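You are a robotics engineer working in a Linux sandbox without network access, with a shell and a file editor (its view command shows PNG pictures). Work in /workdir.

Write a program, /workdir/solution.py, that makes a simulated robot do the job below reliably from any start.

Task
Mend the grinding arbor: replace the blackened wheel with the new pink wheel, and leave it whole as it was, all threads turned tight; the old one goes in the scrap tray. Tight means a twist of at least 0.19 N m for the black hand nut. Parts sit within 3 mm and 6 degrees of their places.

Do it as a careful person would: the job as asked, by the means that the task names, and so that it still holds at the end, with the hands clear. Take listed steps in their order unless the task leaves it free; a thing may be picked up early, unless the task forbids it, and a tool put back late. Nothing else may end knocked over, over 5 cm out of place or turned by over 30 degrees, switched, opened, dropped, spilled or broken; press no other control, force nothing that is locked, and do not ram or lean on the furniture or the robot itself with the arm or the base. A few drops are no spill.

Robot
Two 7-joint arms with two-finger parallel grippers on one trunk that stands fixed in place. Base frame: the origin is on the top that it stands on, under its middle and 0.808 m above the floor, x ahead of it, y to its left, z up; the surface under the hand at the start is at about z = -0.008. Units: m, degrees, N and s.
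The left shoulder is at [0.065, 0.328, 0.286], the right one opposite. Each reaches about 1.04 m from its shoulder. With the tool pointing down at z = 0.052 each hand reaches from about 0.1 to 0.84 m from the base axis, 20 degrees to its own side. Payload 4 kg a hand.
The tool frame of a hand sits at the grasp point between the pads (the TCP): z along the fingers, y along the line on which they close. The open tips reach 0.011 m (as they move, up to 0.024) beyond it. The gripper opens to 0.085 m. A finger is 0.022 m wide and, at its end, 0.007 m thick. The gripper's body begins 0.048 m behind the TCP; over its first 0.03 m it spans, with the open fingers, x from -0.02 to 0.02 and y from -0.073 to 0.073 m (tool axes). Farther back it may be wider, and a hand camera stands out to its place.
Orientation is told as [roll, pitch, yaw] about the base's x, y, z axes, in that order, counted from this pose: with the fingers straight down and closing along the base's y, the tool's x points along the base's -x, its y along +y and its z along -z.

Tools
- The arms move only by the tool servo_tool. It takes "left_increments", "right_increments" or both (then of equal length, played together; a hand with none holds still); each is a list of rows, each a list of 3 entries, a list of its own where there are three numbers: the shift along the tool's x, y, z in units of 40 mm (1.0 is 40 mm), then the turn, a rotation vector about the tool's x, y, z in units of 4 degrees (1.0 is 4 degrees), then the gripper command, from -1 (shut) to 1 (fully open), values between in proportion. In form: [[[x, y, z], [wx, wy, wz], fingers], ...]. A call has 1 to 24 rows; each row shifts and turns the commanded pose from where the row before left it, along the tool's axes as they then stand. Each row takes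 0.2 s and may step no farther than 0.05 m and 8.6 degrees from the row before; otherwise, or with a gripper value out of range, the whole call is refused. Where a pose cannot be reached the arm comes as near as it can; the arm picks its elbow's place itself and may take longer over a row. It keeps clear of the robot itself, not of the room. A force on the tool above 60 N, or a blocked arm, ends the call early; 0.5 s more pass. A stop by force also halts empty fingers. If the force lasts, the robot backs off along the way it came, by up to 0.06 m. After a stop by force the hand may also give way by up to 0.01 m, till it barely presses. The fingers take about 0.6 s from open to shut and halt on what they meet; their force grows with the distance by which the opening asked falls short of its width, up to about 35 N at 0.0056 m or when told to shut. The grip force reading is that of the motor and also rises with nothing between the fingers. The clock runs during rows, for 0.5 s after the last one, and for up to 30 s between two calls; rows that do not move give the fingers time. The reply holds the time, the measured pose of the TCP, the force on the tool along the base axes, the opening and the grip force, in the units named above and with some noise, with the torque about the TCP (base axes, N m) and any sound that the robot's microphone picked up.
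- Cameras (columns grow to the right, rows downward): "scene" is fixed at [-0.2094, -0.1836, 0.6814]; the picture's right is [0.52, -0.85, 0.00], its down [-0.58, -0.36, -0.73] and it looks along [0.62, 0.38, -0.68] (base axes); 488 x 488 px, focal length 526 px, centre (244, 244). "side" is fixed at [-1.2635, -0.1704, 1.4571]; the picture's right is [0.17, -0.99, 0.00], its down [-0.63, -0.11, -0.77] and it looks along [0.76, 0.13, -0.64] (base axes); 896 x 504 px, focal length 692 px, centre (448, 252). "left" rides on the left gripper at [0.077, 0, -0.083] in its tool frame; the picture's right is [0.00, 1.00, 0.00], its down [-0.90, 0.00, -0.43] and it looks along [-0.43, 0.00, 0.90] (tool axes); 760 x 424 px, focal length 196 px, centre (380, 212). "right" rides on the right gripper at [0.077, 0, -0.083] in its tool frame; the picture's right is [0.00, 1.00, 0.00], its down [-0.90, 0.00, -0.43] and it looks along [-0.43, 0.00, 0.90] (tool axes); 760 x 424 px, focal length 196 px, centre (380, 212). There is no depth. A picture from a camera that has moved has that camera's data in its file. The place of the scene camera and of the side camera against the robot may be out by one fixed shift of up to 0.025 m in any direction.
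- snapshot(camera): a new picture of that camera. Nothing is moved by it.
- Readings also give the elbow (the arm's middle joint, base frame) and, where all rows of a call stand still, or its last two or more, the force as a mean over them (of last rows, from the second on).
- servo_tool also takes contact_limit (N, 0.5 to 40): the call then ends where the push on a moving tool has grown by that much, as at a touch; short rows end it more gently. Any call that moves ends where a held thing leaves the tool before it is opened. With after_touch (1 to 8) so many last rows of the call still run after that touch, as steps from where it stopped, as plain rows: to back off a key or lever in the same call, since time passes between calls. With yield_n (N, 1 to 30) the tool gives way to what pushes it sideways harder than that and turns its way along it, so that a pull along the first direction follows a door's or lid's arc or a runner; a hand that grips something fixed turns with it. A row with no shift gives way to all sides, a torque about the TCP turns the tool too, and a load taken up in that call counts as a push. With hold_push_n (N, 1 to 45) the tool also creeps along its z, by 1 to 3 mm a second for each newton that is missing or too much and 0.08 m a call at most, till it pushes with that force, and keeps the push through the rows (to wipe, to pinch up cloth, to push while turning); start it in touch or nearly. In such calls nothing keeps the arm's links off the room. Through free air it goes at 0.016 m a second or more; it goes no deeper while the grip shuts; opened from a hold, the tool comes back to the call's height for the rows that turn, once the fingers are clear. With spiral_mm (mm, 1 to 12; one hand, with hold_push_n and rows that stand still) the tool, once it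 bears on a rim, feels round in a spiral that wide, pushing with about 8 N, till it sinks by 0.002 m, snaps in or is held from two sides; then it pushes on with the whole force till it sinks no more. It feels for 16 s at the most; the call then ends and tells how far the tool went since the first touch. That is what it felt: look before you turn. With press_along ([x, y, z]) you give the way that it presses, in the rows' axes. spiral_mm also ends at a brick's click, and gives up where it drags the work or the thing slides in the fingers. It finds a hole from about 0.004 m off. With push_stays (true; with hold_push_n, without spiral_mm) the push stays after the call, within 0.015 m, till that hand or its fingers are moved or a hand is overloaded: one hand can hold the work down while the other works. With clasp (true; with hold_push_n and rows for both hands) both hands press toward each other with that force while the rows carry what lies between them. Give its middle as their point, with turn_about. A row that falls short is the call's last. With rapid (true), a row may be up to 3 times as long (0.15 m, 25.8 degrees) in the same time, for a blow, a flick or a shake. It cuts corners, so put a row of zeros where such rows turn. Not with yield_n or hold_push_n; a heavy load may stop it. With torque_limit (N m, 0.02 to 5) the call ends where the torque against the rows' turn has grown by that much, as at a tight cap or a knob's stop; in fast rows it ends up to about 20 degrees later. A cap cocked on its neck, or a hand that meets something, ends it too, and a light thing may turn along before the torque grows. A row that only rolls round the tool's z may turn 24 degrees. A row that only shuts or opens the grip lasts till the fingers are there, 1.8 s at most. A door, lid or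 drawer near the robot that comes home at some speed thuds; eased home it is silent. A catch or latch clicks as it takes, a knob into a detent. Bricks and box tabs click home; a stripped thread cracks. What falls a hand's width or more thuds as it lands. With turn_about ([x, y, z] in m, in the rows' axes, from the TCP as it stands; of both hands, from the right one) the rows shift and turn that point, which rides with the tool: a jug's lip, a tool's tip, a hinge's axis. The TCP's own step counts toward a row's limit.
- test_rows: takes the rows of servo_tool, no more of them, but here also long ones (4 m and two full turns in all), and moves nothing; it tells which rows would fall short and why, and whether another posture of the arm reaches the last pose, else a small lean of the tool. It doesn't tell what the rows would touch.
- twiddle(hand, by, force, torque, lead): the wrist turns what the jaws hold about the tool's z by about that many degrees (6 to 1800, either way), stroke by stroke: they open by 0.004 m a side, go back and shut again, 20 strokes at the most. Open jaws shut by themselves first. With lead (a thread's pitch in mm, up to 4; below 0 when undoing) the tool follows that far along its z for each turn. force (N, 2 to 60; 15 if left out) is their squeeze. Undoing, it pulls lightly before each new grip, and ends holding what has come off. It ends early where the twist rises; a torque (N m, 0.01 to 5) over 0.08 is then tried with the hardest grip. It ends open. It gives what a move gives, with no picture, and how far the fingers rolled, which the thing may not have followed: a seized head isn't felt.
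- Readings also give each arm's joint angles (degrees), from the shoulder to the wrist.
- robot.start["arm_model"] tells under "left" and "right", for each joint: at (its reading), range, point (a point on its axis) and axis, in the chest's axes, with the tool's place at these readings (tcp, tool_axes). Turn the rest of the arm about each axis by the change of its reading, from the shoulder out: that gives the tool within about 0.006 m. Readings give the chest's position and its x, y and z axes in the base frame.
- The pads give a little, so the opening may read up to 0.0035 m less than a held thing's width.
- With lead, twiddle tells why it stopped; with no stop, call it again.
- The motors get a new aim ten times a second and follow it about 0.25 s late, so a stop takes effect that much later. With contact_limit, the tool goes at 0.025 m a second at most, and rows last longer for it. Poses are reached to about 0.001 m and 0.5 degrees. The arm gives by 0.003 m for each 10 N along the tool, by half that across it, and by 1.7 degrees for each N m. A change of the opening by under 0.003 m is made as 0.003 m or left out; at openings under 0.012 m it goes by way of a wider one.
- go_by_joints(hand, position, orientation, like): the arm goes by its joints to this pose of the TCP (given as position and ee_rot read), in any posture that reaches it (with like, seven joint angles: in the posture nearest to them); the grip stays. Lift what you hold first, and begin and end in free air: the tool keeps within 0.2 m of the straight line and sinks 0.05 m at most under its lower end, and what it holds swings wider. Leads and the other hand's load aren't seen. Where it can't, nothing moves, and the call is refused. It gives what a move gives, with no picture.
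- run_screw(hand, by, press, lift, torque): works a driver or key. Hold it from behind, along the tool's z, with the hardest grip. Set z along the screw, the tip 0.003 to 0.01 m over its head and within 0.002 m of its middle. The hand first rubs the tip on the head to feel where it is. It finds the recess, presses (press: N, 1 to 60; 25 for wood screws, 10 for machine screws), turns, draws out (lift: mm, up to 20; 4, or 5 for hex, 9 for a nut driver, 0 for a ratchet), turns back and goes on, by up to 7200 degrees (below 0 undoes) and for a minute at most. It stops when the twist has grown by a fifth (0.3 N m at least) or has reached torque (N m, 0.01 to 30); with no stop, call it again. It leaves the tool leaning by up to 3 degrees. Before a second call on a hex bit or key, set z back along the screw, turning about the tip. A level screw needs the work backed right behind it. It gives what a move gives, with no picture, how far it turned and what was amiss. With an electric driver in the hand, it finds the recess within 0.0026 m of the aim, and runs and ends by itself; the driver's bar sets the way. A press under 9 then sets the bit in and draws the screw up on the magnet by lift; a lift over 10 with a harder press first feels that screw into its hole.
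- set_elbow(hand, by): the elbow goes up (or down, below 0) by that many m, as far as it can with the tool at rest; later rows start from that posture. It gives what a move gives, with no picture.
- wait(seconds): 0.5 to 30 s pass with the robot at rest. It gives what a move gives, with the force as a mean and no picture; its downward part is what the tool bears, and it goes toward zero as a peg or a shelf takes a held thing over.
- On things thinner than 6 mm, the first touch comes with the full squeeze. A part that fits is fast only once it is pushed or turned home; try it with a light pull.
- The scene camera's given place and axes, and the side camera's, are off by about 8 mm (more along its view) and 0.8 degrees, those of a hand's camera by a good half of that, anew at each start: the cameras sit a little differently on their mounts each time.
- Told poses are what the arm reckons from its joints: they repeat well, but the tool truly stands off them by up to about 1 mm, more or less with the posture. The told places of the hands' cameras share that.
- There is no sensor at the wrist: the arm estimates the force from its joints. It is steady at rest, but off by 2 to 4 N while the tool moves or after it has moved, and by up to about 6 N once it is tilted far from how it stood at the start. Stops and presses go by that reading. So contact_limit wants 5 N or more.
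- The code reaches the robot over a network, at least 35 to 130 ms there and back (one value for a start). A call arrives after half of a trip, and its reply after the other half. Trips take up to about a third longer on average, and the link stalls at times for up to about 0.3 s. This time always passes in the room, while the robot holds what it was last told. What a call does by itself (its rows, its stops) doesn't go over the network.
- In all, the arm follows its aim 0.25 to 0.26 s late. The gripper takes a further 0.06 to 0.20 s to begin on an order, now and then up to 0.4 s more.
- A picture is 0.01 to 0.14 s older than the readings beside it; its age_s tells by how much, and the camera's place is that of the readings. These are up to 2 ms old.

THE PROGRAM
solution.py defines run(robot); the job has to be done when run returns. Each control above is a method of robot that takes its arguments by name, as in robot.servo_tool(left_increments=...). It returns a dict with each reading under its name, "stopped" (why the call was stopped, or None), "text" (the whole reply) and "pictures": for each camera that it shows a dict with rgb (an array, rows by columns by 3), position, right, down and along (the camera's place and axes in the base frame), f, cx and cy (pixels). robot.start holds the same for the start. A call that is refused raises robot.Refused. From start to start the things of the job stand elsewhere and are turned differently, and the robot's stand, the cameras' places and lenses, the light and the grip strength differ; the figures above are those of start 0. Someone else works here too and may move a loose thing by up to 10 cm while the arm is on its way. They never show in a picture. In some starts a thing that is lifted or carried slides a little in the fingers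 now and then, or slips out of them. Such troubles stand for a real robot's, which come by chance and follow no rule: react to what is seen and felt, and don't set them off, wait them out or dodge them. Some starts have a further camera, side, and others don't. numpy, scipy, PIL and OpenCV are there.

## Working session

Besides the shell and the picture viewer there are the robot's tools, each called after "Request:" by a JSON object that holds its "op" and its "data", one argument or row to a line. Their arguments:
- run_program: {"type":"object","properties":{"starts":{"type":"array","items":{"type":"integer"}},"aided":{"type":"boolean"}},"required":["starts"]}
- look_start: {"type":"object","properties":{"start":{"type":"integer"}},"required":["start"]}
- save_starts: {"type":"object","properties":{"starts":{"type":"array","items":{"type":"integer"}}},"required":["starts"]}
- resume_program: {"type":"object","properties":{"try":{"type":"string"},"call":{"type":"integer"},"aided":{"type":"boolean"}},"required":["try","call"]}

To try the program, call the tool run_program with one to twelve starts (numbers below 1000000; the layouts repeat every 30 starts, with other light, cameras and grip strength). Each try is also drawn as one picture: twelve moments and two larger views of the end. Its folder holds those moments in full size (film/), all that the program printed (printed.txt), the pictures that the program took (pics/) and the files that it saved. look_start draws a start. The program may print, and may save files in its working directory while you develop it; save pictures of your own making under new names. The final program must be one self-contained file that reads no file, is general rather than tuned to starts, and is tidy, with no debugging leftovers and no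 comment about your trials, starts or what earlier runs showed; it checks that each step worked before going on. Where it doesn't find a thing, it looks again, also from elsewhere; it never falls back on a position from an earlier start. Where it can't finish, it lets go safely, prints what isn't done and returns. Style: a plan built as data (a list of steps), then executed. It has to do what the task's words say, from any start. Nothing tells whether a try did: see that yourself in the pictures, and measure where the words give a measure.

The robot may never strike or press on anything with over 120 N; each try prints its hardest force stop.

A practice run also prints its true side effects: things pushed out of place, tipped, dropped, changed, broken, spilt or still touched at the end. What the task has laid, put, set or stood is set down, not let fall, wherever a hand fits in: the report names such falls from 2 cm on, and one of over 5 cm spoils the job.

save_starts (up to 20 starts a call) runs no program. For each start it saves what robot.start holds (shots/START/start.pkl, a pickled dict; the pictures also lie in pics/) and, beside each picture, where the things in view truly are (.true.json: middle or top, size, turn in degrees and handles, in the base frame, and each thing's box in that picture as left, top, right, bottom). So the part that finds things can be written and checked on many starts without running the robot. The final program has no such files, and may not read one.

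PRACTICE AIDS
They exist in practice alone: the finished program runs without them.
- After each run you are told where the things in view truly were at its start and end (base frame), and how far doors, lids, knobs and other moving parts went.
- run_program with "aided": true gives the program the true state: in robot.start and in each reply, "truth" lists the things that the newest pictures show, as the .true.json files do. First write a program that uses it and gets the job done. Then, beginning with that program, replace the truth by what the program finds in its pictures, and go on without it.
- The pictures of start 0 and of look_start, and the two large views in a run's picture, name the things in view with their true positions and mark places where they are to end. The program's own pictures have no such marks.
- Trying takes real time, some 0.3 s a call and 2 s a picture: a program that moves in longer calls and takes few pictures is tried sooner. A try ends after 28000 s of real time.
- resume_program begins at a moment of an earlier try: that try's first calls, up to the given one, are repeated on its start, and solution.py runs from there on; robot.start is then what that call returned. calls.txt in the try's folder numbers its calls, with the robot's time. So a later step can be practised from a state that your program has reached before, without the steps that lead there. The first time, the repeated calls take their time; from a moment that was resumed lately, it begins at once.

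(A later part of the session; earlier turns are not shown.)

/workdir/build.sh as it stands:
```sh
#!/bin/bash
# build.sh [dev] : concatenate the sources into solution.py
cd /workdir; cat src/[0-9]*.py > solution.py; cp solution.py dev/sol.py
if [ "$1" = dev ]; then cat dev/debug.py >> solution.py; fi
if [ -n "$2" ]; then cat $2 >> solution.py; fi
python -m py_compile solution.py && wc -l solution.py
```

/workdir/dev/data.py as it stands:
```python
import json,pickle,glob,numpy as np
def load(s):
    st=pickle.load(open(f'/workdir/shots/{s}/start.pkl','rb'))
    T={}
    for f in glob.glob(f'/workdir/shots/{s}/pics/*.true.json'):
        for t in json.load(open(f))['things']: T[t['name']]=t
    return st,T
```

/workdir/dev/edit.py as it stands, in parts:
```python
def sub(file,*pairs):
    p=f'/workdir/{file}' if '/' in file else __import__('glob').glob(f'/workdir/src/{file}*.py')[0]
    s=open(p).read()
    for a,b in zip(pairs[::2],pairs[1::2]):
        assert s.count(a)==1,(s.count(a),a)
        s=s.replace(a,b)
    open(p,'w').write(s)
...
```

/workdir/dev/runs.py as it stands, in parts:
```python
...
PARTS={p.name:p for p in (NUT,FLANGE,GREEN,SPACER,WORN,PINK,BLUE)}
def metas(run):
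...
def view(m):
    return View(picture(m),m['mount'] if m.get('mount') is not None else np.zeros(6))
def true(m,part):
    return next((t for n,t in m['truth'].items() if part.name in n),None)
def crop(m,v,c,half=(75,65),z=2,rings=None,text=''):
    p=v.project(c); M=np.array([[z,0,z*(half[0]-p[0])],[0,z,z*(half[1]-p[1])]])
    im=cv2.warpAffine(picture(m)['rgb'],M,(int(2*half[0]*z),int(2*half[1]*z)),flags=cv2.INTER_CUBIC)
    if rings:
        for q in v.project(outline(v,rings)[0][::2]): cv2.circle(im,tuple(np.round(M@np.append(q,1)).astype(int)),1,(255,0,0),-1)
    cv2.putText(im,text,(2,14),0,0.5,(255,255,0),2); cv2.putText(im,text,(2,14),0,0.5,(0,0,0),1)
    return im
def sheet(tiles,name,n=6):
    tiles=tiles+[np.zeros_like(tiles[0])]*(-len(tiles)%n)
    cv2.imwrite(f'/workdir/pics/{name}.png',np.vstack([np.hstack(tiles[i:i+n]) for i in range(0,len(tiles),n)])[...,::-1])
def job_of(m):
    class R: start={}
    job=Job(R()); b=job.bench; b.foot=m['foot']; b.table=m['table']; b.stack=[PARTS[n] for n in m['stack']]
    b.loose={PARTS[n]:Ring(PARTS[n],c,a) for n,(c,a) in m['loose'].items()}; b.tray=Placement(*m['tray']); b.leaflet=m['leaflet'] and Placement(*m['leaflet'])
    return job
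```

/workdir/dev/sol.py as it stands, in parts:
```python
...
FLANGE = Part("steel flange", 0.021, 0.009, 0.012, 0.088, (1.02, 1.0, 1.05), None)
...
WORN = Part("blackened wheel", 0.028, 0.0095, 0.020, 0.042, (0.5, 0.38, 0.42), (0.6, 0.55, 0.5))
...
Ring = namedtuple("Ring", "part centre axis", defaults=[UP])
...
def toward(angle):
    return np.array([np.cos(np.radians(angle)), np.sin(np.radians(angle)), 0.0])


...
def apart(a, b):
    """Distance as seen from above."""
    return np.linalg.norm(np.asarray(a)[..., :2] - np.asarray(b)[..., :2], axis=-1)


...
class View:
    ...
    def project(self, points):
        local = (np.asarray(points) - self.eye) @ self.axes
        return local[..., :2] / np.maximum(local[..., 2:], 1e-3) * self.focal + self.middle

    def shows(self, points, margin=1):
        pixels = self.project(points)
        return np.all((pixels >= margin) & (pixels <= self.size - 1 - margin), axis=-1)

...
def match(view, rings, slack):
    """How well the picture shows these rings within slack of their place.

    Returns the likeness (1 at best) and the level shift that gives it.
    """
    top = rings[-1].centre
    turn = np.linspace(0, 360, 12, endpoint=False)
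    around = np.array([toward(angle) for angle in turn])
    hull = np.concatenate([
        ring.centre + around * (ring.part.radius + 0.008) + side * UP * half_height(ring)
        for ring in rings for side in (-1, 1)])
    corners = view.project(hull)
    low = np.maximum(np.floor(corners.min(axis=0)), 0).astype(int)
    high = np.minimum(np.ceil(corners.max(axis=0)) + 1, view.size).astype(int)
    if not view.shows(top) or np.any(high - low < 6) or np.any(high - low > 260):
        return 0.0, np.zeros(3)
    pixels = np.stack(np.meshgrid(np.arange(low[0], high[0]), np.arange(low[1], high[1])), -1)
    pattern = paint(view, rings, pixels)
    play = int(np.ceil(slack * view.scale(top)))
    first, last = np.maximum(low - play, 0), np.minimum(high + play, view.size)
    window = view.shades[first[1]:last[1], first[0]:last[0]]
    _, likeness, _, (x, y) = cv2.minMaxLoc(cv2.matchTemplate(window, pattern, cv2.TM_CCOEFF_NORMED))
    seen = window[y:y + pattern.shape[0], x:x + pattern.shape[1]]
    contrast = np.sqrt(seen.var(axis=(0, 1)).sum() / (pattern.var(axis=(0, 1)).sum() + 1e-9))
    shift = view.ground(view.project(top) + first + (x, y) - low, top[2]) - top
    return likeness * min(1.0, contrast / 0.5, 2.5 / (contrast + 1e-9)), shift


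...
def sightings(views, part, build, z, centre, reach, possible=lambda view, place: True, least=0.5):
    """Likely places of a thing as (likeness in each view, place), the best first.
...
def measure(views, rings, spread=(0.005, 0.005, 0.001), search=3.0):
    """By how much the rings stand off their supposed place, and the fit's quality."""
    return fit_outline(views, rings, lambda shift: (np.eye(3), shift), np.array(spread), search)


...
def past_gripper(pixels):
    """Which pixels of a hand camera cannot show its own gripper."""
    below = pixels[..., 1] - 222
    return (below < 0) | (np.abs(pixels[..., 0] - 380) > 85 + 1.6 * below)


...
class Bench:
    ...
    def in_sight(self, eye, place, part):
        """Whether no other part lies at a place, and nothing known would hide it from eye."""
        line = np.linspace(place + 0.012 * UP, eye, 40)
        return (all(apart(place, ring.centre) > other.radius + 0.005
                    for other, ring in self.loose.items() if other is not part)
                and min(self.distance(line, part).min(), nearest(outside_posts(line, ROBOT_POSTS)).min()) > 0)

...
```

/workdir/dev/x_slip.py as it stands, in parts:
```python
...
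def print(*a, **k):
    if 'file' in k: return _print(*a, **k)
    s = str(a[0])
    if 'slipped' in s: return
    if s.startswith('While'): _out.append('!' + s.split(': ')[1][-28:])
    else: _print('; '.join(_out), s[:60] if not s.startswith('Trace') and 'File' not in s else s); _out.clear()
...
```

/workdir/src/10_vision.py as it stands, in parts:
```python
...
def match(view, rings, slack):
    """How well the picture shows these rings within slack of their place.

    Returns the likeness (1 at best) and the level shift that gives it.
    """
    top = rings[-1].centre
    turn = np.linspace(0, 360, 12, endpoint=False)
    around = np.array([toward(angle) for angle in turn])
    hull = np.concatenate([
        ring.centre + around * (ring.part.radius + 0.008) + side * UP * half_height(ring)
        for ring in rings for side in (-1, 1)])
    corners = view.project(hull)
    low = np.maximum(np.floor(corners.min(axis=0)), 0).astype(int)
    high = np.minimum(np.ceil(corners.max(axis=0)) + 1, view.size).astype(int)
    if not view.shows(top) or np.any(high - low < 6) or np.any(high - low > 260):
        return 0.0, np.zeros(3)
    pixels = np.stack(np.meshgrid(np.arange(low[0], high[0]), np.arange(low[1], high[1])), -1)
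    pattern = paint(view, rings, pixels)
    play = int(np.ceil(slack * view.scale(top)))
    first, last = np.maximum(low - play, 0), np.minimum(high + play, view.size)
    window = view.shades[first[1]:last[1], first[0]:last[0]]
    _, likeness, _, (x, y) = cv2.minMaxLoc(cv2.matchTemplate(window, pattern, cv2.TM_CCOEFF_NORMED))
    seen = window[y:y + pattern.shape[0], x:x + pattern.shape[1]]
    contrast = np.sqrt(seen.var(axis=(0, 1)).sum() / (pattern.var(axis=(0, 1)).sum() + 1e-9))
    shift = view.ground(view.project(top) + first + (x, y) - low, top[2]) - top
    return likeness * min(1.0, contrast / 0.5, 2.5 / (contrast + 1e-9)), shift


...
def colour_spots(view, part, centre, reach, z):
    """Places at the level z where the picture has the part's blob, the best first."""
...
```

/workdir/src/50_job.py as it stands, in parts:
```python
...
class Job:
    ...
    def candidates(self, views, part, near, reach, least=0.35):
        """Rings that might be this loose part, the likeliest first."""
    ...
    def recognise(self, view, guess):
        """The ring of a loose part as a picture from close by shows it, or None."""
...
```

```bash
cd /workdir && sed -n 330,660p src/50_job.py; cat dev/t_recog.py dev/x_slip.py
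```

```text
    def lift_off(self, part):
        """Take the topmost part from the spindle: from where it is seen, or else from its seat."""
        hand, bench, seen = self.hand, self.bench, self.rise_on_spindle(part) or 0.0
        for rise in [seen, 0.0] if seen > 0.003 else [seen]:
            self.reach_round(part, rise, -STROKE / 2 if part is NUT else 0)
            grasp = hand.pose
            if hand.shut_on(part):
                break
            hand.set_jaws(2 * part.radius + 0.012)
        else:
            bench.stack.remove(part)
            bench.expect_loose(part, bench.foot)
            raise Setback(f"the {part.name} is not on the spindle")
        if part is NUT:
            rise, grasp = self.unscrew(rise)
        bench.stack.remove(part)
        hand.take_up(*stacked([part], bench.foot + rise * UP), grasp)
        self.draw_up()
        return hand

    def held_at(self, level):
        """The pose that holds the load on the spindle's axis, its underside level over the table."""
        part, centre, _ = self.hand.load
        return posed(self.bench.foot + UP * (level + part.height / 2), centre, self.hand.pose.heading, 0)

    def held_level(self):
        ring = self.hand.carried
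        return ring.centre[2] - ring.part.height / 2 - self.bench.table

    def draw_up(self):
        """Draw the load off the spindle, turning it a little where it sticks."""
        hand, part = self.hand, self.hand.load.part
        for turn in (15, -30, 30, -30, 30):
            if not hand.probe(self.held_at(SPINDLE_TOP + 0.022), 14):
                return
            hand.roll(hand.pose.heading + turn)
        hand.probe(self.held_at(part.seat), 10)
        self.leave_on_spindle()
        raise Setback(f"the {part.name} sticks on the spindle")

    def leave_on_spindle(self):
        hand, part = self.hand, self.hand.load.part
        clear = self.held_at(SPINDLE_TOP + 0.025)
        hand.set_jaws(2 * part.radius + 0.012)
        self.bench.stack.append(part)
        hand.move(clear, step=0.015)

    def free_spot(self, part, stances):
        """A ring on bare table near the arbor, with room round it, that suits all these stances."""
        bench = self.bench
        spots = level_grid(bench.foot, 0.3, 0.02, bench.table).reshape(-1, 3)
        patches = spots[:, None] + level_grid((0, 0), 0.03, 0.015, 0.0).reshape(-1, 3)
        bare = np.mean(np.any([bare_table(view, patches) for view in self.overviews], axis=0), axis=1) > 0.95
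        room, away = bench.distance(spots, part), apart(spots, bench.foot)
        cost = (away + 4 * np.maximum(0.08 - room, 0) + 0.3 * ~bare
                + 2 * np.maximum(abs(apart(spots, self.hand.shoulder) - 0.48) - 0.12, 0))
        for k in np.argsort(cost):
            ring = Ring(part, spots[k] + UP * part.height / 2)
            if (room[k] > part.radius + 0.02 and (bare[k] or away[k] < 0.2)
                    and all(self.effort(stance, ring) < 1.2 for stance in stances)):
                return ring
        raise Setback(f"there is no room on the table for the {part.name}")

    def lay_aside(self, hand, next_stance):
        stance = Stance(hand, level_lean(hand.load))
        self.set_down(hand, self.free_spot(hand.load.part, [stance, next_stance]))

    def set_down(self, hand, ring):
        """Lower the load till it rests where ring is, and let go of it."""
        part, opening, lean = ring.part, 2 * ring.part.radius + 0.01, level_lean(hand.load)
        tilted = ring._replace(axis=tool_axes(0, lean) @ hand.load.axis)
        rest = ring.centre + UP * (half_height(tilted) - half_height(ring))
        pose = self.go(hand, [posed(rest, hand.load.centre, heading, lean) for heading in HEADINGS], 0.045, opening)
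        hand.move(raised(pose, 0.038))
        if not hand.probe(raised(pose, -0.012), 6, step=0.0025) or hand.pose.place[2] > pose.place[2] + 0.012:
            self.bench.bumps.append(hand.carried.centre - UP * half_height(tilted))
            hand.move(raised(pose, 0.06), step=0.01)
            raise Setback(f"the {part.name} found no proper rest")
        self.bench.loose[part] = ring._replace(centre=at_height(hand.carried.centre, ring.centre[2]))
        hand.set_jaws(opening)
        hand.move(raised(hand.pose, 0.045), step=0.015)

    # -- the nut

    def regrip_nut(self, rise, twist):
        """Turn the open fingers back and shut them on the nut; returns its rise."""
        hand, pose = self.hand, self.spindle_pose(NUT, rise, twist)
        hand.set_jaws(2 * NUT.radius + 0.012)
        hand.roll(pose.heading)
        hand.tidy_elbow()
        hand.move(pose)
        seen = nut_rise(hand.look(), self.bench.foot)
        if not hand.shut_on(NUT):
            raise Setback("the fingers missed the nut")
        return rise if seen is None else seen

    def nut_is_free(self):
        """Pull lightly at the held nut; tells whether it came up."""
        start = self.hand.pose
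        self.hand.probe(raised(start, 0.009), 8, step=0.001)
        return self.hand.pose.place[2] > start.place[2] + 0.0035

    def unscrew(self, rise):
        """Turn the gripped nut till it comes free; returns its rise and the pose at the last grip."""
        hand = self.hand
        for _ in range(20):
            grasp = hand.pose
            hand.roll(grasp.heading + STROKE)
            risen = min(rise + THREAD_PITCH * STROKE / 360, THREAD_LENGTH)
            if risen > THREAD_LENGTH - 0.003 and self.nut_is_free():
                return rise, grasp
            rise = self.regrip_nut(risen, -STROKE / 2)
        raise Setback("the nut does not come off")

    def nut_twist(self):
        """The twist that the nut bears, read against that with the fingers open."""
        hand = self.hand
        hand.roll(hand.pose.heading - 6)
        hand.rest()
        loaded = hand.reading("wrist_torque")[2]
        hand.set_jaws(2 * NUT.radius + 0.012)
        hand.rest()
        return abs(loaded - hand.reading("wrist_torque")[2])

    # -- putting on

    def present(self, part, twist):
        """Hold a part centred just over the spindle's tip; tells whether it still sits as grasped."""
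        hand = self.hand
        self.take(part, self.upright)
        heading = self.spindle_pose(part, 0.0, twist).heading
        self.go(hand, [self.held_at(SPINDLE_TOP + 0.03)._replace(heading=heading)])
        hand.move(self.held_at(SPINDLE_TOP + 0.02), step=0.004)
        if hand.load_has_slid():
            return False
        for gap in (0.012, 0.005):
            hand.move(self.held_at(SPINDLE_TOP + gap), step=0.004)
        return True

    def slide_down(self, part):
        """Lower the load along the spindle; tells whether it reached its seat."""
        hand = self.hand
        if hand.probe(self.held_at(SPINDLE_TOP - 0.009), 8, step=0.002):
            return False
        for turn in (15, -30, 30, -30):
            hand.probe(self.held_at(part.seat - 0.006), 10, step=0.0025)
            if self.held_level() < part.seat + 0.002:
                return True
            hand.roll(hand.pose.heading + turn, hold_push_n=8)
        return False

    # -- the steps

    def survey(self, _):
        """Find the things on the bench and choose the hand for the arbor."""
        bench, views = self.bench, []
        for number in range(len(LOOKOUTS)):
            views += self.overview(number)
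            missing = self.chart(views)
            if not missing:
                break
        if set(missing) - {BLUE.name, "leaflet"}:
            raise Setback("not found: " + ", ".join(missing))
        self.overviews = [view for view in views if is_hand_view(view)]

        def awkwardness(hand):
            nut = stacked([NUT], bench.foot + 0.03 * UP)[0]
            others = [bench.loose[PINK], self.scrap_place()]
            return (3 * self.effort(Stance(hand, 0), nut)
                    + sum(min(self.effort(Stance(hand, 0), ring), 1.5) for ring in others))

        self.hand = min(self.hands, key=awkwardness)

    def gauge(self, _):
        """Measure, by sight and touch, where the spindle stands and how the hand's camera sits."""
        bench, hand, parts = self.bench, self.hand, [GREEN, FLANGE, NUT]
        height = NUT.seat + NUT.height
        views = self.look_all_round(bench.foot + height * UP)
        _, shift, quality = calibrate(views, stacked(parts, bench.foot))
        if quality > 0.3:
            bench.table = self.feel_height(bench.foot + shift + height * UP) - height
            bench.foot = at_height(bench.foot + shift, bench.table)
            hand.mount, shift, quality = calibrate(views, stacked(parts, bench.foot))
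        if quality < 0.4:
            raise Setback(f"the arbor is not clear enough in the {hand.side} camera")
        bench.foot, hand.doubt = bench.foot + shift, 0.003
        self.overviews += [views[0], views[-1]]
        self.chart(self.overviews)

    def take_off(self, part):
        self.take(part, self.upright)
        self.lay_aside(self.hand, self.upright)

    def scrap_place(self):
        return Ring(WORN, self.bench.tray.place + UP * (TRAY_FLOOR + WORN.height / 2))

    def scrap(self, part):
        stance = self.stance_for(self.upright, self.scrap_place())
        if part in self.bench.loose and self.inspect_tray(stance):
            return
        self.take(part, stance)
        self.inspect_tray(stance)
        self.set_down(stance.hand, self.scrap_place())
        if not self.inspect_tray(stance):
            raise Setback(f"the {part.name} is not in the tray")

    def put_on(self, part):
        if not (self.present(part, 0) and self.slide_down(part)):
            self.draw_up()
            self.lay_aside(self.hand, self.upright)
            raise Setback(f"the {part.name} has shifted in the fingers and needs a new grasp")
        self.leave_on_spindle()
        if (self.rise_on_spindle(part) or 0.0) > 0.003:
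            raise Setback(f"the {part.name} is not down on its seat")

    def start_nut(self, part):
        hand = self.hand
        if self.present(part, 150):
            hand.probe(self.held_at(part.seat), 6, step=0.001)
            hand.roll(hand.pose.heading - 300, hold_push_n=5)
            if not self.nut_is_free():
                hand.set_jaws(2 * part.radius + 0.012)
                self.bench.stack.append(part)
                return
        self.draw_up()
        self.lay_aside(hand, self.upright)
        raise Setback("the nut did not take the thread and needs a new grasp")

    def tighten(self, part):
        """Screw the nut down, till it is seen on its seat and has twice borne the twist."""
        hand, rise, proofs = self.hand, THREAD_LENGTH - 0.002, 0
        if np.linalg.norm(hand.pose.place - self.spindle_pose(part, rise, 0).place) > 0.01:
            rise = self.rise_on_spindle(part) or 0.0
            self.reach_round(part, rise, STROKE / 2)
        for _ in range(24):
            rise = self.regrip_nut(rise, STROKE / 2)
            start = hand.pose.heading
            hand.roll(start - (40 if proofs else STROKE), torque_limit=0.5)
            rise = max(rise - THREAD_PITCH * (start - hand.pose.heading) / 360, 0.0)
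            proofs += rise < 0.002 and self.nut_twist() > TIGHT
            if proofs == 2:
                return
        raise Setback("the nut does not come tight")

    def stand_clear(self, _):
        hand = self.hand
        hand.move(raised(hand.pose, 0.05), step=0.01)
        self.park(hand)

    # -- carrying out the plan

    def recover(self, setback):
        """Get the hands free after a setback, and note where a dropped part fell."""
        bench, dropped = self.bench, setback.ring if isinstance(setback, Slip) else None
        if dropped:
            bench.expect_loose(dropped.part, dropped.centre)
        for hand in self.hands:
            if not hand.parked:
                if dropped or hand.load is None:
                    hand.set_jaws(FULL_OPENING)
                hand.probe(raised(hand.pose, 0.04), 15)
        if dropped and apart(dropped.centre, bench.foot) < 0.2:
            _, evidence = ring_rise(self.look_at_spindle(), dropped.part, bench.foot)
            if evidence > 0.4 or apart(dropped.centre, bench.foot) < dropped.part.bore:
                bench.expect_on_spindle(dropped.part)

    def carry_out(self, step):
        """Do one step, starting it afresh after a setback; tells whether it got done."""
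        self.dead_ends, self.misses, self.bench.bumps = [], [], []
        for _ in range(ATTEMPTS):
            try:
                step.action(self, step.part)
                return True
            except (Setback, self.robot.Refused) as setback:
                print(f"While trying to {step.words}: {setback}.")
                with suppress(Setback, self.robot.Refused):
                    self.recover(setback)
        return False

    def give_up(self):
        """Set down whatever is held and get the hands out of the way."""
        for hand in self.hands:
            with suppress(Setback, self.robot.Refused):
                if hand.load is not None:
                    self.lay_aside(hand, Stance(hand, level_lean(hand.load)))
            with suppress(Setback, self.robot.Refused):
                if hand.load is not None:
                    hand.probe(raised(hand.pose, self.bench.table - hand.pose.place[2]), 6)
                hand.set_jaws(FULL_OPENING)
                hand.rise(LOOKOUT_HEIGHT)


Step = namedtuple("Step", "action part words")

PLAN = [
    Step(Job.survey, None, "find the things on the bench"),
    Step(Job.gauge, None, "measure the arbor"),
    Step(Job.take_off, NUT, "unscrew the hand nut"),
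    Step(Job.take_off, FLANGE, "take off the flange"),
    Step(Job.take_off, GREEN, "take off the green wheel"),
    Step(Job.take_off, SPACER, "take off the spacer"),
    Step(Job.scrap, WORN, "put the blackened wheel in the scrap tray"),
    Step(Job.put_on, PINK, "put on the pink wheel"),
    Step(Job.put_on, SPACER, "put the spacer back"),
    Step(Job.put_on, GREEN, "put the green wheel back"),
    Step(Job.put_on, FLANGE, "put the flange back"),
    Step(Job.start_nut, NUT, "start the hand nut on its thread"),
    Step(Job.tighten, NUT, "turn the hand nut tight"),
    Step(Job.stand_clear, None, "take the hands away"),
]


def run(robot):
    job = Job(robot)
    for number, step in enumerate(PLAN):
        if not job.carry_out(step):
            job.give_up()
            print("Not done: " + "; ".join(step.words for step in PLAN[number:]) + ".")
            return
    print("The arbor is mended and the blackened wheel is in the scrap tray.")
from runs import *
np.set_printoptions(precision=1)
res={}; moves=[]
for run in sorted(os.listdir('/workdir/runs')):
  if not run.startswith(tuple(sys.argv[1:])): continue
  M=metas(run)
  for i,m in enumerate(M):
    if 'examine/look_at' not in m['where'] or not m['truth']: continue
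    name=next((x['load'][0] for x in M[i:i+4] if x.get('load')),None) or list(m['loose'])[-1]
    if name==WORN.name and "scrap" not in m["where"]: continue
    part=PARTS[name]; v=view(m); j=job_of(m); b=j.bench
    for p,noted in b.loose.items():
        if p not in (part,FLANGE):
            seen=j.candidates([v],p,noted.centre,0.15,0.82); t=true(m,p)
            if seen and apart(seen[0].centre,noted.centre)>0.017: b.loose[p]=seen[0]; print('MOVED',run,m['n'],p.name,noted.centre*1000,seen[0].centre*1000,t and np.array(t[0])*1000)
    r=j.recognise(v,b.loose[part]); t=true(m,part)
    if r is None and (t is None or apart(t[0],b.loose[part].centre)>0.02): continue
    if r is None or t is None or apart(r.centre,t[0])>0.004 or not is_level(r) or 5<t[1]<175:
        print(run,m['n'],m['cam'],name,'->',r and (r.centre*1000,r.axis),'true',t and (np.array(t[0])*1000,t[1]),'guess',b.loose[part].centre*1000)
    else: res.setdefault(name,[]).append(np.linalg.norm(r.centre-t[0]))
for k,a in res.items(): print(k,len(a),np.percentile(a,[50,100])*1000)


# forced slips while travelling
_rng = [None]; _count = [0]; _pending = []; _out = []
_follow = Hand.follow
def _f(hand, poses):
    job = _J[0]
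    if _rng[0] is None and hand.load is not None: _rng[0] = np.random.default_rng(int(abs(job.bench.foot[0]) * 1e4) + SEED)
    names = _callers()
    if hand.load is not None and len(poses) > 5 and 'go' in names.split('/') and _count[0] < MOST and hand is job.hand and apart(hand.pose.place, job.bench.foot) < 0.01 and _rng[0].random() < CHANCE:
        _count[0] += 1
        off = _rng[0].uniform(0.01, 0.06)
        last = job.held_at(SPINDLE_TOP + 0.025); way = toward(bearing(poses[-1].place - job.bench.foot) + _rng[0].uniform(-30, 30))
        _follow(hand, hand.sweep(hand.pose, last._replace(place=last.place + off * way)))
        k = 0; rows = hand.rows([last._replace(place=last.place + (off + 0.002 * i) * way) for i in (1, 2, 3)])
        for r in rows[max(k - 1, 0):]: r[2] = 2 * (2 * hand.load.part.radius + 0.005) / FULL_OPENING - 1
        hand.aim = None
        hand.reply = hand.robot.servo_tool(**{f'{hand.side}_increments': rows})
        _pending[:] = [hand.load.part]
        raise Slip(hand.carried)
    return _follow(hand, poses)
Hand.follow = _f
_look = Hand.look
def _l(hand):
    hand.rest(); rep = hand.robot.snapshot(camera=hand.side); b = _J[0].bench
    for t in rep.get('truth') or []:
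        if _pending and _pending[0].name in t['name']:
            part = _pending.pop(); c = np.array(t['centre'])
            s = f"{part.name.split()[-2 if 'wheel' in part.name else -1][:5]} r{apart(c, b.foot)*1000:.0f} z{(c[2]-b.table-part.height/2)*1000:.0f} t{t['tilt']:.0f}"
            _out.append(s); LOG('##### LANDED', s)
    return View(rep['pictures'][hand.side], hand.mount)
Hand.look = _l
_print = print
def print(*a, **k):
    if 'file' in k: return _print(*a, **k)
    s = str(a[0])
    if 'slipped' in s: return
    if s.startswith('While'): _out.append('!' + s.split(': ')[1][-28:])
    else: _print('; '.join(_out), s[:60] if not s.startswith('Trace') and 'File' not in s else s); _out.clear()
SEED, MOST, CHANCE = 0, 20, 1
ATTEMPTS = 6
del PLAN[7:]
```

```bash
cd /workdir/dev && cat runs.py && cat > t_one.py <<'E'
from runs import *
np.set_printoptions(precision=1)
M=metas('020_start0'); ims=[]
for m in M:
    if m['n'] in (424,432,444):
        v=view(m); j=job_of(m); b=j.bench; t=true(m,FLANGE)
        print(m['n'],m['where'],t, {p.name:r.centre*1000 for p,r in b.loose.items()}, b.foot*1000)
        g=b.loose[FLANGE]
        print('spots',colour_spots(v,FLANGE,g.centre,0.15,b.table+0.006)[:8]*1000)
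        print('cands',[c.centre*1000 for c in j.candidates([v],FLANGE,g.centre,0.15)])
        if t:
            r=Ring(FLANGE,np.array(t[0])); print('true match',match(v,[r],0.004), measure([v],[r],(0.005,)*3), b.in_sight(v.eye,r.centre,FLANGE))
            ims.append(crop(m,np.array(t[0]),0.08) if False else None)
E
python t_one.py
```

```text
import sys,pickle,json,glob,os; sys.path.insert(0,'/workdir/dev')
from sol import *
from PIL import Image
np.set_printoptions(suppress=True,linewidth=200,precision=1)
PARTS={p.name:p for p in (NUT,FLANGE,GREEN,SPACER,WORN,PINK,BLUE)}
def metas(run):
    out=[]
    with open(f'/workdir/runs/{run}/meta.pkl','rb') as f:
        while True:
            try: m=pickle.load(f); m['run']=run; out.append(m)
            except EOFError: break
    files=sorted((f for f in glob.glob(f'/workdir/runs/{run}/pics/*.png') if not os.path.basename(f).startswith('000_')),key=lambda f:int(os.path.basename(f).split('_')[0]))
    for m,f in zip(out,files): m['file']=f
    if len(files)!=len(out): print('mismatch',run,len(files),len(out))
    return [m for m in out if 'file' in m]
def picture(m):
    p=json.load(open(m['file'][:-4]+'.json')); p['rgb']=np.array(Image.open(m['file']).convert('RGB')); return p
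def view(m):
    return View(picture(m),m['mount'] if m.get('mount') is not None else np.zeros(6))
def true(m,part):
    return next((t for n,t in m['truth'].items() if part.name in n),None)
def crop(m,v,c,half=(75,65),z=2,rings=None,text=''):
    p=v.project(c); M=np.array([[z,0,z*(half[0]-p[0])],[0,z,z*(half[1]-p[1])]])
    im=cv2.warpAffine(picture(m)['rgb'],M,(int(2*half[0]*z),int(2*half[1]*z)),flags=cv2.INTER_CUBIC)
    if rings:
        for q in v.project(outline(v,rings)[0][::2]): cv2.circle(im,tuple(np.round(M@np.append(q,1)).astype(int)),1,(255,0,0),-1)
    cv2.putText(im,text,(2,14),0,0.5,(255,255,0),2); cv2.putText(im,text,(2,14),0,0.5,(0,0,0),1)
    return im
def sheet(tiles,name,n=6):
    tiles=tiles+[np.zeros_like(tiles[0])]*(-len(tiles)%n)
    cv2.imwrite(f'/workdir/pics/{name}.png',np.vstack([np.hstack(tiles[i:i+n]) for i in range(0,len(tiles),n)])[...,::-1])
def job_of(m):
    class R: start={}
    job=Job(R()); b=job.bench; b.foot=m['foot']; b.table=m['table']; b.stack=[PARTS[n] for n in m['stack']]
    b.loose={PARTS[n]:Ring(PARTS[n],c,a) for n,(c,a) in m['loose'].items()}; b.tray=Placement(*m['tray']); b.leaflet=m['leaflet'] and Placement(*m['leaflet'])
    return job
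424 take_off/pick_up/locate/examine/look_at/look_down ([0.435, 0.183, -0.002], 0, 109.0) {'pink wheel': array([478.5, 351.5,   1.5]), 'coarse blue wheel': array([576.5, 309.1,  -0.5]), 'black hand nut': array([469.9, 211.2,  -0.5]), 'steel flange': array([435.7, 183.4,  -2.5])} [349.4 151.2  -8.5]
spots [[474.7 216.4  -2.5]
 [351.7 165.4  -2.5]
 [432.7 183.4  -2.5]
 [363.7  99.4  -2.5]
 [396.7 180.4  -2.5]
 [372.7 198.4  -2.5]
 [309.7 135.4  -2.5]
 [411.7 162.4  -2.5]]
cands []
true match (0.252442866563797, array([-0., -0., -0.])) (array([-0., -0., -0.]), np.float64(0.484375)) True
432 take_off/pick_up/locate/examine/look_at/look_down ([0.435, 0.183, -0.002], 0, 109.0) {'pink wheel': array([478.5, 351.5,   1.5]), 'coarse blue wheel': array([576.5, 309.1,  -0.5]), 'black hand nut': array([469.9, 211.2,  -0.5]), 'steel flange': array([435.7, 183.4,  -2.5])} [349.4 151.2  -8.5]
spots [[474.7 216.4  -2.5]
 [345.7 123.4  -2.5]
 [324.7 168.4  -2.5]
 [384.7 117.4  -2.5]
 [432.7 183.4  -2.5]
 [396.7 180.4  -2.5]
 [366.7 201.4  -2.5]
 [294.7 123.4  -2.5]]
cands []
true match (0.2549567222595215, array([ 0., -0., -0.])) (array([-0., -0., -0.]), np.float64(0.6640625)) True
444 take_off/pick_up/locate/examine/look_at/look_down ([0.435, 0.183, -0.002], 0, 109.0) {'pink wheel': array([478.5, 351.5,   1.5]), 'coarse blue wheel': array([576.5, 309.1,  -0.5]), 'black hand nut': array([469.9, 211.2,  -0.5]), 'steel flange': array([435.7, 183.4,  -2.5])} [349.4 151.2  -8.5]
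spots [[471.7 219.4  -2.5]
 [339.7 117.4  -2.5]
 [324.7 168.4  -2.5]
 [381.7 114.4  -2.5]
 [432.7 183.4  -2.5]
 [396.7 180.4  -2.5]
 [369.7 198.4  -2.5]
 [291.7 126.4  -2.5]]
cands []
true match (0.24924761056900024, array([-0., -0., -0.])) (array([-0., -0., -0.]), np.float64(0.65625)) True
```

```bash
cd /workdir/dev && cat > t_one.py <<'E'
from runs import *
M=metas('020_start0'); ims=[]
for m in M:
    if m['n'] in (424,432,444):
        v=view(m); t=true(m,FLANGE)
        ims.append(crop(m,v,np.array(t[0]),(70,60),3))
sheet(ims,'fl_nut',3)
E
python t_one.py
```

```text
(no output)
```

View /workdir/pics/fl_nut.png

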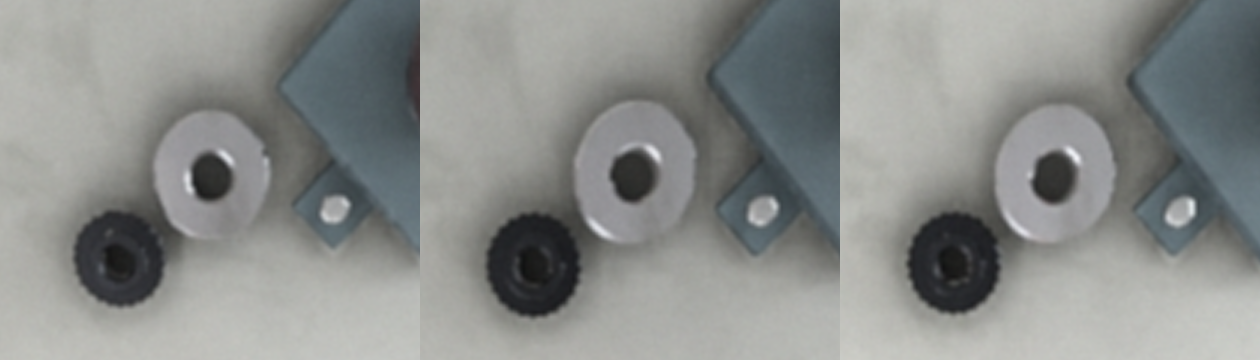

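```bash
cd /workdir/dev && python -c "import cv2; print(cv2.__version__)" && ls ../runs | awk -F_ '{print $1}' | uniq -c | tr '\n' ' ' && cat > t_flm.py <<'E'
from runs import *
import sol, inspect
src=inspect.getsource(sol.match).replace("ring.part.radius + 0.008","ring.part.radius + (MARG[0] if ring.part is FLANGE and len(rings)==1 else 0.008)")
sol.MARG=[0.008]; exec(src,sol.__dict__)
res={}
for run in sorted(os.listdir('/workdir/runs')):
  if not run.startswith(('015','016','019','020')): continue
  M=metas(run)
  for m in M:
    if 'look_at/' not in m['where'] or not m['truth'] or FLANGE.name not in m['loose']: continue
    t=true(m,FLANGE)
    if t is None: continue
    v=view(m); j=job_of(m); b=j.bench; c=np.array(t[0])
    if not v.shows(c,20) or not past_gripper(v.project(c)) and apart(c,v.eye)>0.05 or not b.in_sight(v.eye,c,FLANGE) or apart(c,v.eye)>0.2: continue
    high=v.eye[2]>0.22; near=apart(c,v.eye)<0.04
    for mg in (0.008,0.002,-0.003):
        sol.MARG[0]=mg
        found=sightings([v],FLANGE,lambda p:[Ring(FLANGE,p)],b.table+0.006,c,0.35 if high else 0.15,lambda vw,p: b.in_sight(vw.eye,p,FLANGE) and (past_gripper(vw.project(p)) or apart(p,c)<0.05),0.2)
        good=[l[0] for l,p in found if apart(p,c)<0.008]; bad=[l[0] for l,p in found if apart(p,c)>=0.008]
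        res.setdefault((high,near,mg),[]).append((max(good+[0]),max(bad+[0])))
for k,a in sorted(res.items()):
    a=np.array(a); np.set_printoptions(precision=2)
    print(k,len(a),'true',np.percentile(a[:,0],[0,5,25,50]),'false',np.percentile(a[:,1],[50,75,95,100]),'first',np.mean(a[:,0]>a[:,1]).round(2))
E
time python t_flm.py
```

```text
4.12.0
      1 003       1 004       1 005       1 006       1 007       1 008       1 009       3 010       2 011       1 012      12 013       6 014      12 015      12 016      12 017      12 018      10 019       8 020 (np.False_, np.False_, -0.003) 3 true [0.67 0.68 0.72 0.78] false [0.41 0.44 0.47 0.48] first 1.0
(np.False_, np.False_, 0.002) 3 true [0.74 0.75 0.79 0.85] false [0.44 0.48 0.5  0.51] first 1.0
(np.False_, np.False_, 0.008) 3 true [0.76 0.76 0.8  0.84] false [0.44 0.45 0.45 0.46] first 1.0
(np.False_, np.True_, -0.003) 1 true [0.71 0.71 0.71 0.71] false [0.4 0.4 0.4 0.4] first 1.0
(np.False_, np.True_, 0.002) 1 true [0.65 0.65 0.65 0.65] false [0.42 0.42 0.42 0.42] first 1.0
(np.False_, np.True_, 0.008) 1 true [0.68 0.68 0.68 0.68] false [0.43 0.43 0.43 0.43] first 1.0
(np.True_, np.False_, -0.003) 81 true [0.   0.57 0.67 0.79] false [0.42 0.47 0.76 0.92] first 0.93
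(np.True_, np.False_, 0.002) 81 true [0.   0.39 0.69 0.75] false [0.41 0.47 0.66 0.84] first 0.91
(np.True_, np.False_, 0.008) 81 true [0.   0.25 0.7  0.75] false [0.41 0.47 0.6  0.8 ] first 0.91
(np.True_, np.True_, -0.003) 53 true [0.64 0.71 0.77 0.81] false [0.42 0.47 0.57 0.76] first 1.0
(np.True_, np.True_, 0.002) 53 true [0.38 0.4  0.71 0.75] false [0.43 0.48 0.59 0.64] first 0.94
(np.True_, np.True_, 0.008) 53 true [0.23 0.26 0.7  0.75] false [0.43 0.48 0.61 0.65] first 0.92
real	0m24.832s
user	0m24.639s
sys	0m0.338s
```

```bash
cd /workdir/dev && cat edit.py && python - <<'E'
from edit import *
sub('10','''    hull = np.concatenate([
        ring.centre + around * (ring.part.radius + 0.008) + side''','''    # The flange hardly differs from the table, so its bore has to tell, not what lies round it.
    margin = -0.003 if [ring.part for ring in rings] == [FLANGE] else 0.008
    hull = np.concatenate([
        ring.centre + around * (ring.part.radius + margin) + side''')
E
cd .. && ./build.sh && cd dev && cat > t_chk.py <<'E'
from runs import *
res={}
for run in sorted(os.listdir('/workdir/runs')):
  if not run.startswith(('015','016','019','020')): continue
  M=metas(run)
  for i,m in enumerate(M):
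    if not m['where'].endswith('pick_up'): continue
    name=next((x['load'][0] for x in M[i:i+2] if x.get('load')),None)
    if not name: continue
    part=PARTS[name]; j=job_of(m); r=j.bench.loose[part]; v=view(m)
    res.setdefault(name,[]).append((match(v,[r],0.003)[0], max(match(v,[r._replace(centre=r.centre+0.06*toward(a))],0.003)[0] for a in range(0,360,60))))
np.set_printoptions(precision=2)
for k,a in res.items(): a=np.array(a); print(k,len(a),np.percentile(a[:,0],[0,10,50]),np.percentile(a[:,1],[50,90,100]))
E
python t_chk.py; time python t_recog.py 015 016 019 020
```

```text
def sub(file,*pairs):
    p=f'/workdir/{file}' if '/' in file else __import__('glob').glob(f'/workdir/src/{file}*.py')[0]
    s=open(p).read()
    for a,b in zip(pairs[::2],pairs[1::2]):
        assert s.count(a)==1,(s.count(a),a)
        s=s.replace(a,b)
    open(p,'w').write(s)
def func(file,name,new):
    """replace a def (method or function) by new text"""
    import ast,glob
    p=glob.glob(f'/workdir/src/{file}*.py')[0]; s=open(p).read(); L=s.split('\n')
    n=[x for x in ast.walk(ast.parse(s)) if isinstance(x,ast.FunctionDef) and x.name==name]; assert len(n)==1,(name,len(n))
    new=new.strip('\n').split('\n') if new.strip() else []
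    end=n[0].end_lineno
    if not new:
        while end<len(L)-1 and not L[end].strip(): end+=1
    open(p,'w').write('\n'.join(L[:n[0].lineno-1]+new+L[end:]))
1680 solution.py
thin green wheel 17 [0.69 0.71 0.83] [0.06 0.1  0.13]
pink wheel 10 [0.77 0.77 0.84] [0.06 0.08 0.08]
brass spacer 14 [0.72 0.77 0.89] [0.15 0.2  0.22]
steel flange 24 [0.49 0.62 0.77] [0.28 0.35 0.41]
black hand nut 25 [0.83 0.86 0.91] [0.33 0.47 0.5 ]
blackened wheel 4 [0.49 0.6  0.89] [0.14 0.16 0.16]
015_start34 215 right brass spacer -> (array([288.5,  45.7,  -1.8]), array([0., 0., 1.])) true (array([291.,  42.,   6.]), 28) guess [289.6  38.8  -1.8]
015_start37 233 right blackened wheel -> (array([379.6, 262.2,   4.2]), array([0., 0., 1.])) true (array([379., 256.,   5.]), 0) guess [378.3 256.3   4.2]
015_start39 201 left brass spacer -> None true (array([575., -27.,  68.]), 0) guess [574.7 -27.1   5.8]
015_start39 316 left brass spacer -> None true (array([575., -27.,  68.]), 0) guess [574.7 -27.1   5.8]
015_start39 429 left brass spacer -> None true (array([575., -27.,  68.]), 0) guess [574.7 -27.1   5.8]
015_start39 537 left brass spacer -> None true (array([575., -27.,  68.]), 0) guess [574.7 -27.1   5.8]
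020_start0 318 left steel flange -> (array([430.9, 181.9,  -2.5]), array([0., 0., 1.])) true (array([435., 183.,  -2.]), 0) guess [467.3 208.6  -2.5]
020_start0 468 left steel flange -> None true (array([435., 183.,  -2.]), 0) guess [435.7 183.4  -2.5]
020_start0 498 left steel flange -> None true (array([435., 183.,  -2.]), 0) guess [435.7 183.4  -2.5]
020_start10 154 left black hand nut -> (array([459.2, 117. ,  -0.5]), array([ 0., -0.,  1.])) true (array([457., 121.,   0.]), 180) guess [532.6 -29.4  -0.3]
pink wheel 40 [1.1 2.3]
brass spacer 41 [1.1 2.4]
thin green wheel 36 [1.  2.1]
steel flange 53 [1.5 2.1]
black hand nut 54 [1.2 4. ]
blackened wheel 7 [1.2 3.4]
real	1m17.121s
user	1m16.627s
sys	0m0.191s
```

```bash
cd /workdir/dev && cat > t_one.py <<'E'
from runs import *
ims=[]
for run,n,part in [('020_start0',468,FLANGE),('020_start0',498,FLANGE),('015_start37',233,WORN)]:
  for m in metas(run):
    if m['n']==n:
        v=view(m); t=true(m,part); j=job_of(m); g=j.bench.loose[part]
        cs=j.candidates([v],part,g.centre,0.15)[:3]
        print(run,n,v.eye,[(c.centre*1000,round(match(v,[c],0.001)[0],2),round(measure([v],[c],(0.005,)*3)[1],2)) for c in cs], match(v,[g],0.004), measure([v],[g],(0.005,)*3))
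        r=j.recognise(v,g)
        ims.append(crop(m,v,np.array(t[0]),(70,60),3,[r] if r else cs[:1]))
sheet(ims,'fl_nut2',3)
E
python t_one.py
```

```text
020_start0 468 [0.8 0.4 0.2] [] (0.0, array([0., 0., 0.])) (array([0., 0., 0.]), np.float64(0.0))
020_start0 498 [0.5 0.3 0.3] [] (0.41032591462135315, array([ 0., -0.,  0.])) (array([-0.,  0.,  0.]), np.float64(0.03125))
015_start37 233 [0.4 0.3 0.2] [(array([379.2, 261.1,   4.2]), 0.85, np.float64(1.0))] (0.8450437784194946, array([0., 0., 0.])) (array([-0., -0., -0.]), np.float64(0.2890625))
```

View /workdir/pics/fl_nut2.png

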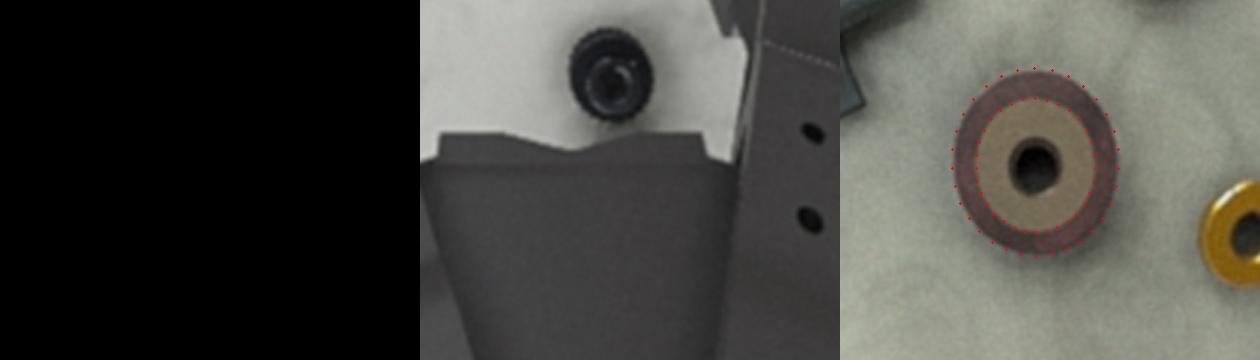

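```bash
cd /workdir && cat dev/dry.py | head -120; time python dev/dry.py "[0]" 2>&1 | tail -35
```

```text
"""Kinematic dry run of the planner on all layouts, with things moved at random."""
import sys,time; sys.path.insert(0,'/workdir/dev')
import sol; from sol import *
from plan_check import setup
from multiprocessing import Pool
def trial(a):
    s,seed=a; rng=np.random.default_rng(seed*100+s); job=setup(s if s!=15 else 9); b=job.bench; log=[]
    def jitter(place,rad,ignore=None):
        for _ in range(50):
            p=place+toward(rng.uniform(0,360))*rng.uniform(0.03,0.1)
            if b.distance(at_height(p,b.table+.005)[None],ignore)[0]>rad and apart(p,(0,0))>0.07+rad and min(apart(p,(.06,.33)),apart(p,(.06,-.33)))>0.06+rad: return p
        return place
    if seed:
        b.leaflet=Placement(b.leaflet.place+rng.normal(0,0.008,3)*[1,1,0],b.leaflet.yaw+rng.normal(0,3))
        if rng.random()<0.7: b.drop(PINK,jitter(b.loose[PINK].centre,0.04,PINK))
        if rng.random()<0.5:
            t=b.tray; b.tray=Placement(t.place+5,t.yaw); b.tray=Placement(jitter(t.place,0.09),t.yaw)
    note=f"pink {b.loose[PINK].centre[:2].round(2)} tray {b.tray.place[:2].round(2)}"
    Hand.pose=property(lambda h:h._p); Hand.axes=property(lambda h:tool_axes(h._p.heading,h._p.lean)); Hand.contorted=False
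    def reading(h,n): return h._p.place if n=='position' else (2*h.load.part.radius if h.load else h.opening)
    Hand.reading=reading; Hand.can_follow=lambda h,p:True
    def setp(h,p): h._p=p
    Hand.follow=lambda h,ps:setp(h,ps[-1]); Hand.tidy_elbow=Hand.rest=Hand.look=lambda h:None
    def unfold(h,p): log.append('unfold'); setp(h,h.wound(p))
    Hand.unfold=unfold; Hand.rise=lambda h,z:None; Hand.sight_load=lambda h:0
    Hand.roll=lambda h,hd,**k:setp(h,h._p._replace(heading=hd)); Hand.play=lambda *a,**k:True
    def probe(h,pose,force,step=0):
        setp(h,h.wound(pose))
        if h.load:
            r=h.carried; floor=b.table+(r.part.seat if apart(r.centre,b.foot)<0.01 else 0); under=r.centre[2]-r.part.height/2
            if under<floor: setp(h,raised(h._p,floor-under)); return True
        return False
    Hand.probe=probe
    def shut(h,part): h.opening=0; log.append(f'{part.name.split()[-2][:3]}:{h.side[0]}{h._p.lean+0:.0f}'); return True
    Hand.shut_on=shut
    sol.match=lambda *a:(1,np.zeros(3)); sol.measure=lambda *a:(np.zeros(3),1); sol.calibrate=lambda *a:(np.zeros(6),np.zeros(3),1)
    sol.support=lambda *a:0; sol.nut_rise=lambda *a:0; sol.find_tray=lambda *a:(1,b.tray)
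    sol.tray_cover=lambda *a:float(WORN in b.loose and apart(b.loose[WORN].centre,b.tray.place)<0.03)
    sol.bare_table=lambda v,g:(apart(g,b.foot)<0.2)|((in_frame(b.leaflet,g)[...,1]>in_frame(b.leaflet,b.foot)[1]-0.2)&(g[...,0]>0.1))
    job.overviews=[None]; job.chart=lambda v:[]; job.overview=lambda n:[]; job.feel_height=lambda p:p[2]
    job.candidates=lambda v,part,near,reach:[b.loose[part]]; job.unscrew=lambda rise:(0.0,job.hand.pose)
    job.nut_is_free=lambda:False; job.nut_twist=lambda:1
    for h in job.hands: h._p=h.wound(lookout(h,0))
    rec=job.recover
    def recover(e): log.append(f'!!{e}'); rec(e)
    job.recover=recover; sol.print=lambda *a:None
    t=time.process_time()
    for st in PLAN:
        if st.action is Job.tighten: continue
        ok=job.carry_out(st); job.overviews=[None]
        if not ok: log.append('FAILED '+st.words); break
    plain=job.hand.side[0]+'0'
    log=[l for l in log if not l.endswith(':'+plain)]
    return (s,seed,ok,any(l.startswith(('!!','unf')) for l in log),f"{s}/{seed} {plain} {note} {' '.join(dict.fromkeys(log))} {time.process_time()-t:.0f}s")
if __name__=='__main__':
    seeds=eval(sys.argv[1]); R=Pool(2).map(trial,[(s,k) for k in seeds for s in range(30)],1)
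    for r in R:
        if r[3] or (len(sys.argv)>2 and ':' in r[4]): print(r[4][:260])
    print(sum(r[2] for r in R),'of',len(R),'ok; troubled',sum(r[3] for r in R))
multiprocessing.pool.RemoteTraceback: 
"""
Traceback (most recent call last):
  File "/workdir/dev/dry.py", line 7, in trial
    s,seed=a; rng=np.random.default_rng(seed*100+s); job=setup(s if s!=15 else 9); b=job.bench; log=[]
                                                         ~~~~~^^^^^^^^^^^^^^^^^^^
  File "/workdir/dev/plan_check.py", line 13, in setup
    if t: b.drop(p,t['centre'])
          ^^^^^^
AttributeError: 'Bench' object has no attribute 'drop'
"""

The above exception was the direct cause of the following exception:

Traceback (most recent call last):
  File "/workdir/dev/dry.py", line 56, in <module>
    seeds=eval(sys.argv[1]); R=Pool(2).map(trial,[(s,k) for k in seeds for s in range(30)],1)
                               ~~~~~~~~~~~^^^^^^^^^^^^^^^^^^^^^^^^^^^^^^^^^^^^^^^^^^^^^^^^^^^
AttributeError: 'Bench' object has no attribute 'drop'
real	0m0.545s
user	0m0.659s
sys	0m0.118s
```

```bash
cd /workdir && sed -i 's/b\.drop(/b.expect_loose(/' dev/plan_check.py dev/dry.py && python - <<'E'
s=open('dev/dry.py').read()
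s=s.replace("job.candidates=lambda v,part,near,reach:","sol.ring_rise=lambda *a:(0.0,0.0); job.candidates=lambda v,part,near,reach,least=0:")
open('dev/dry.py','w').write(s)
E
time python dev/dry.py "[0,1]" 2>&1 | tail -25
```

```text
19/0 l0 pink [0.17 0.32] tray [ 0.31 -0.18] unfold pin:r30 3s
19/1 l0 pink [0.17 0.32] tray [ 0.28 -0.19] unfold pin:r30 3s
27/1 r0 pink [ 0.1  -0.23] tray [0.6  0.03] unfold pin:l45 7s
60 of 60 ok; troubled 3
real	1m21.880s
user	2m41.489s
sys	0m0.255s
```

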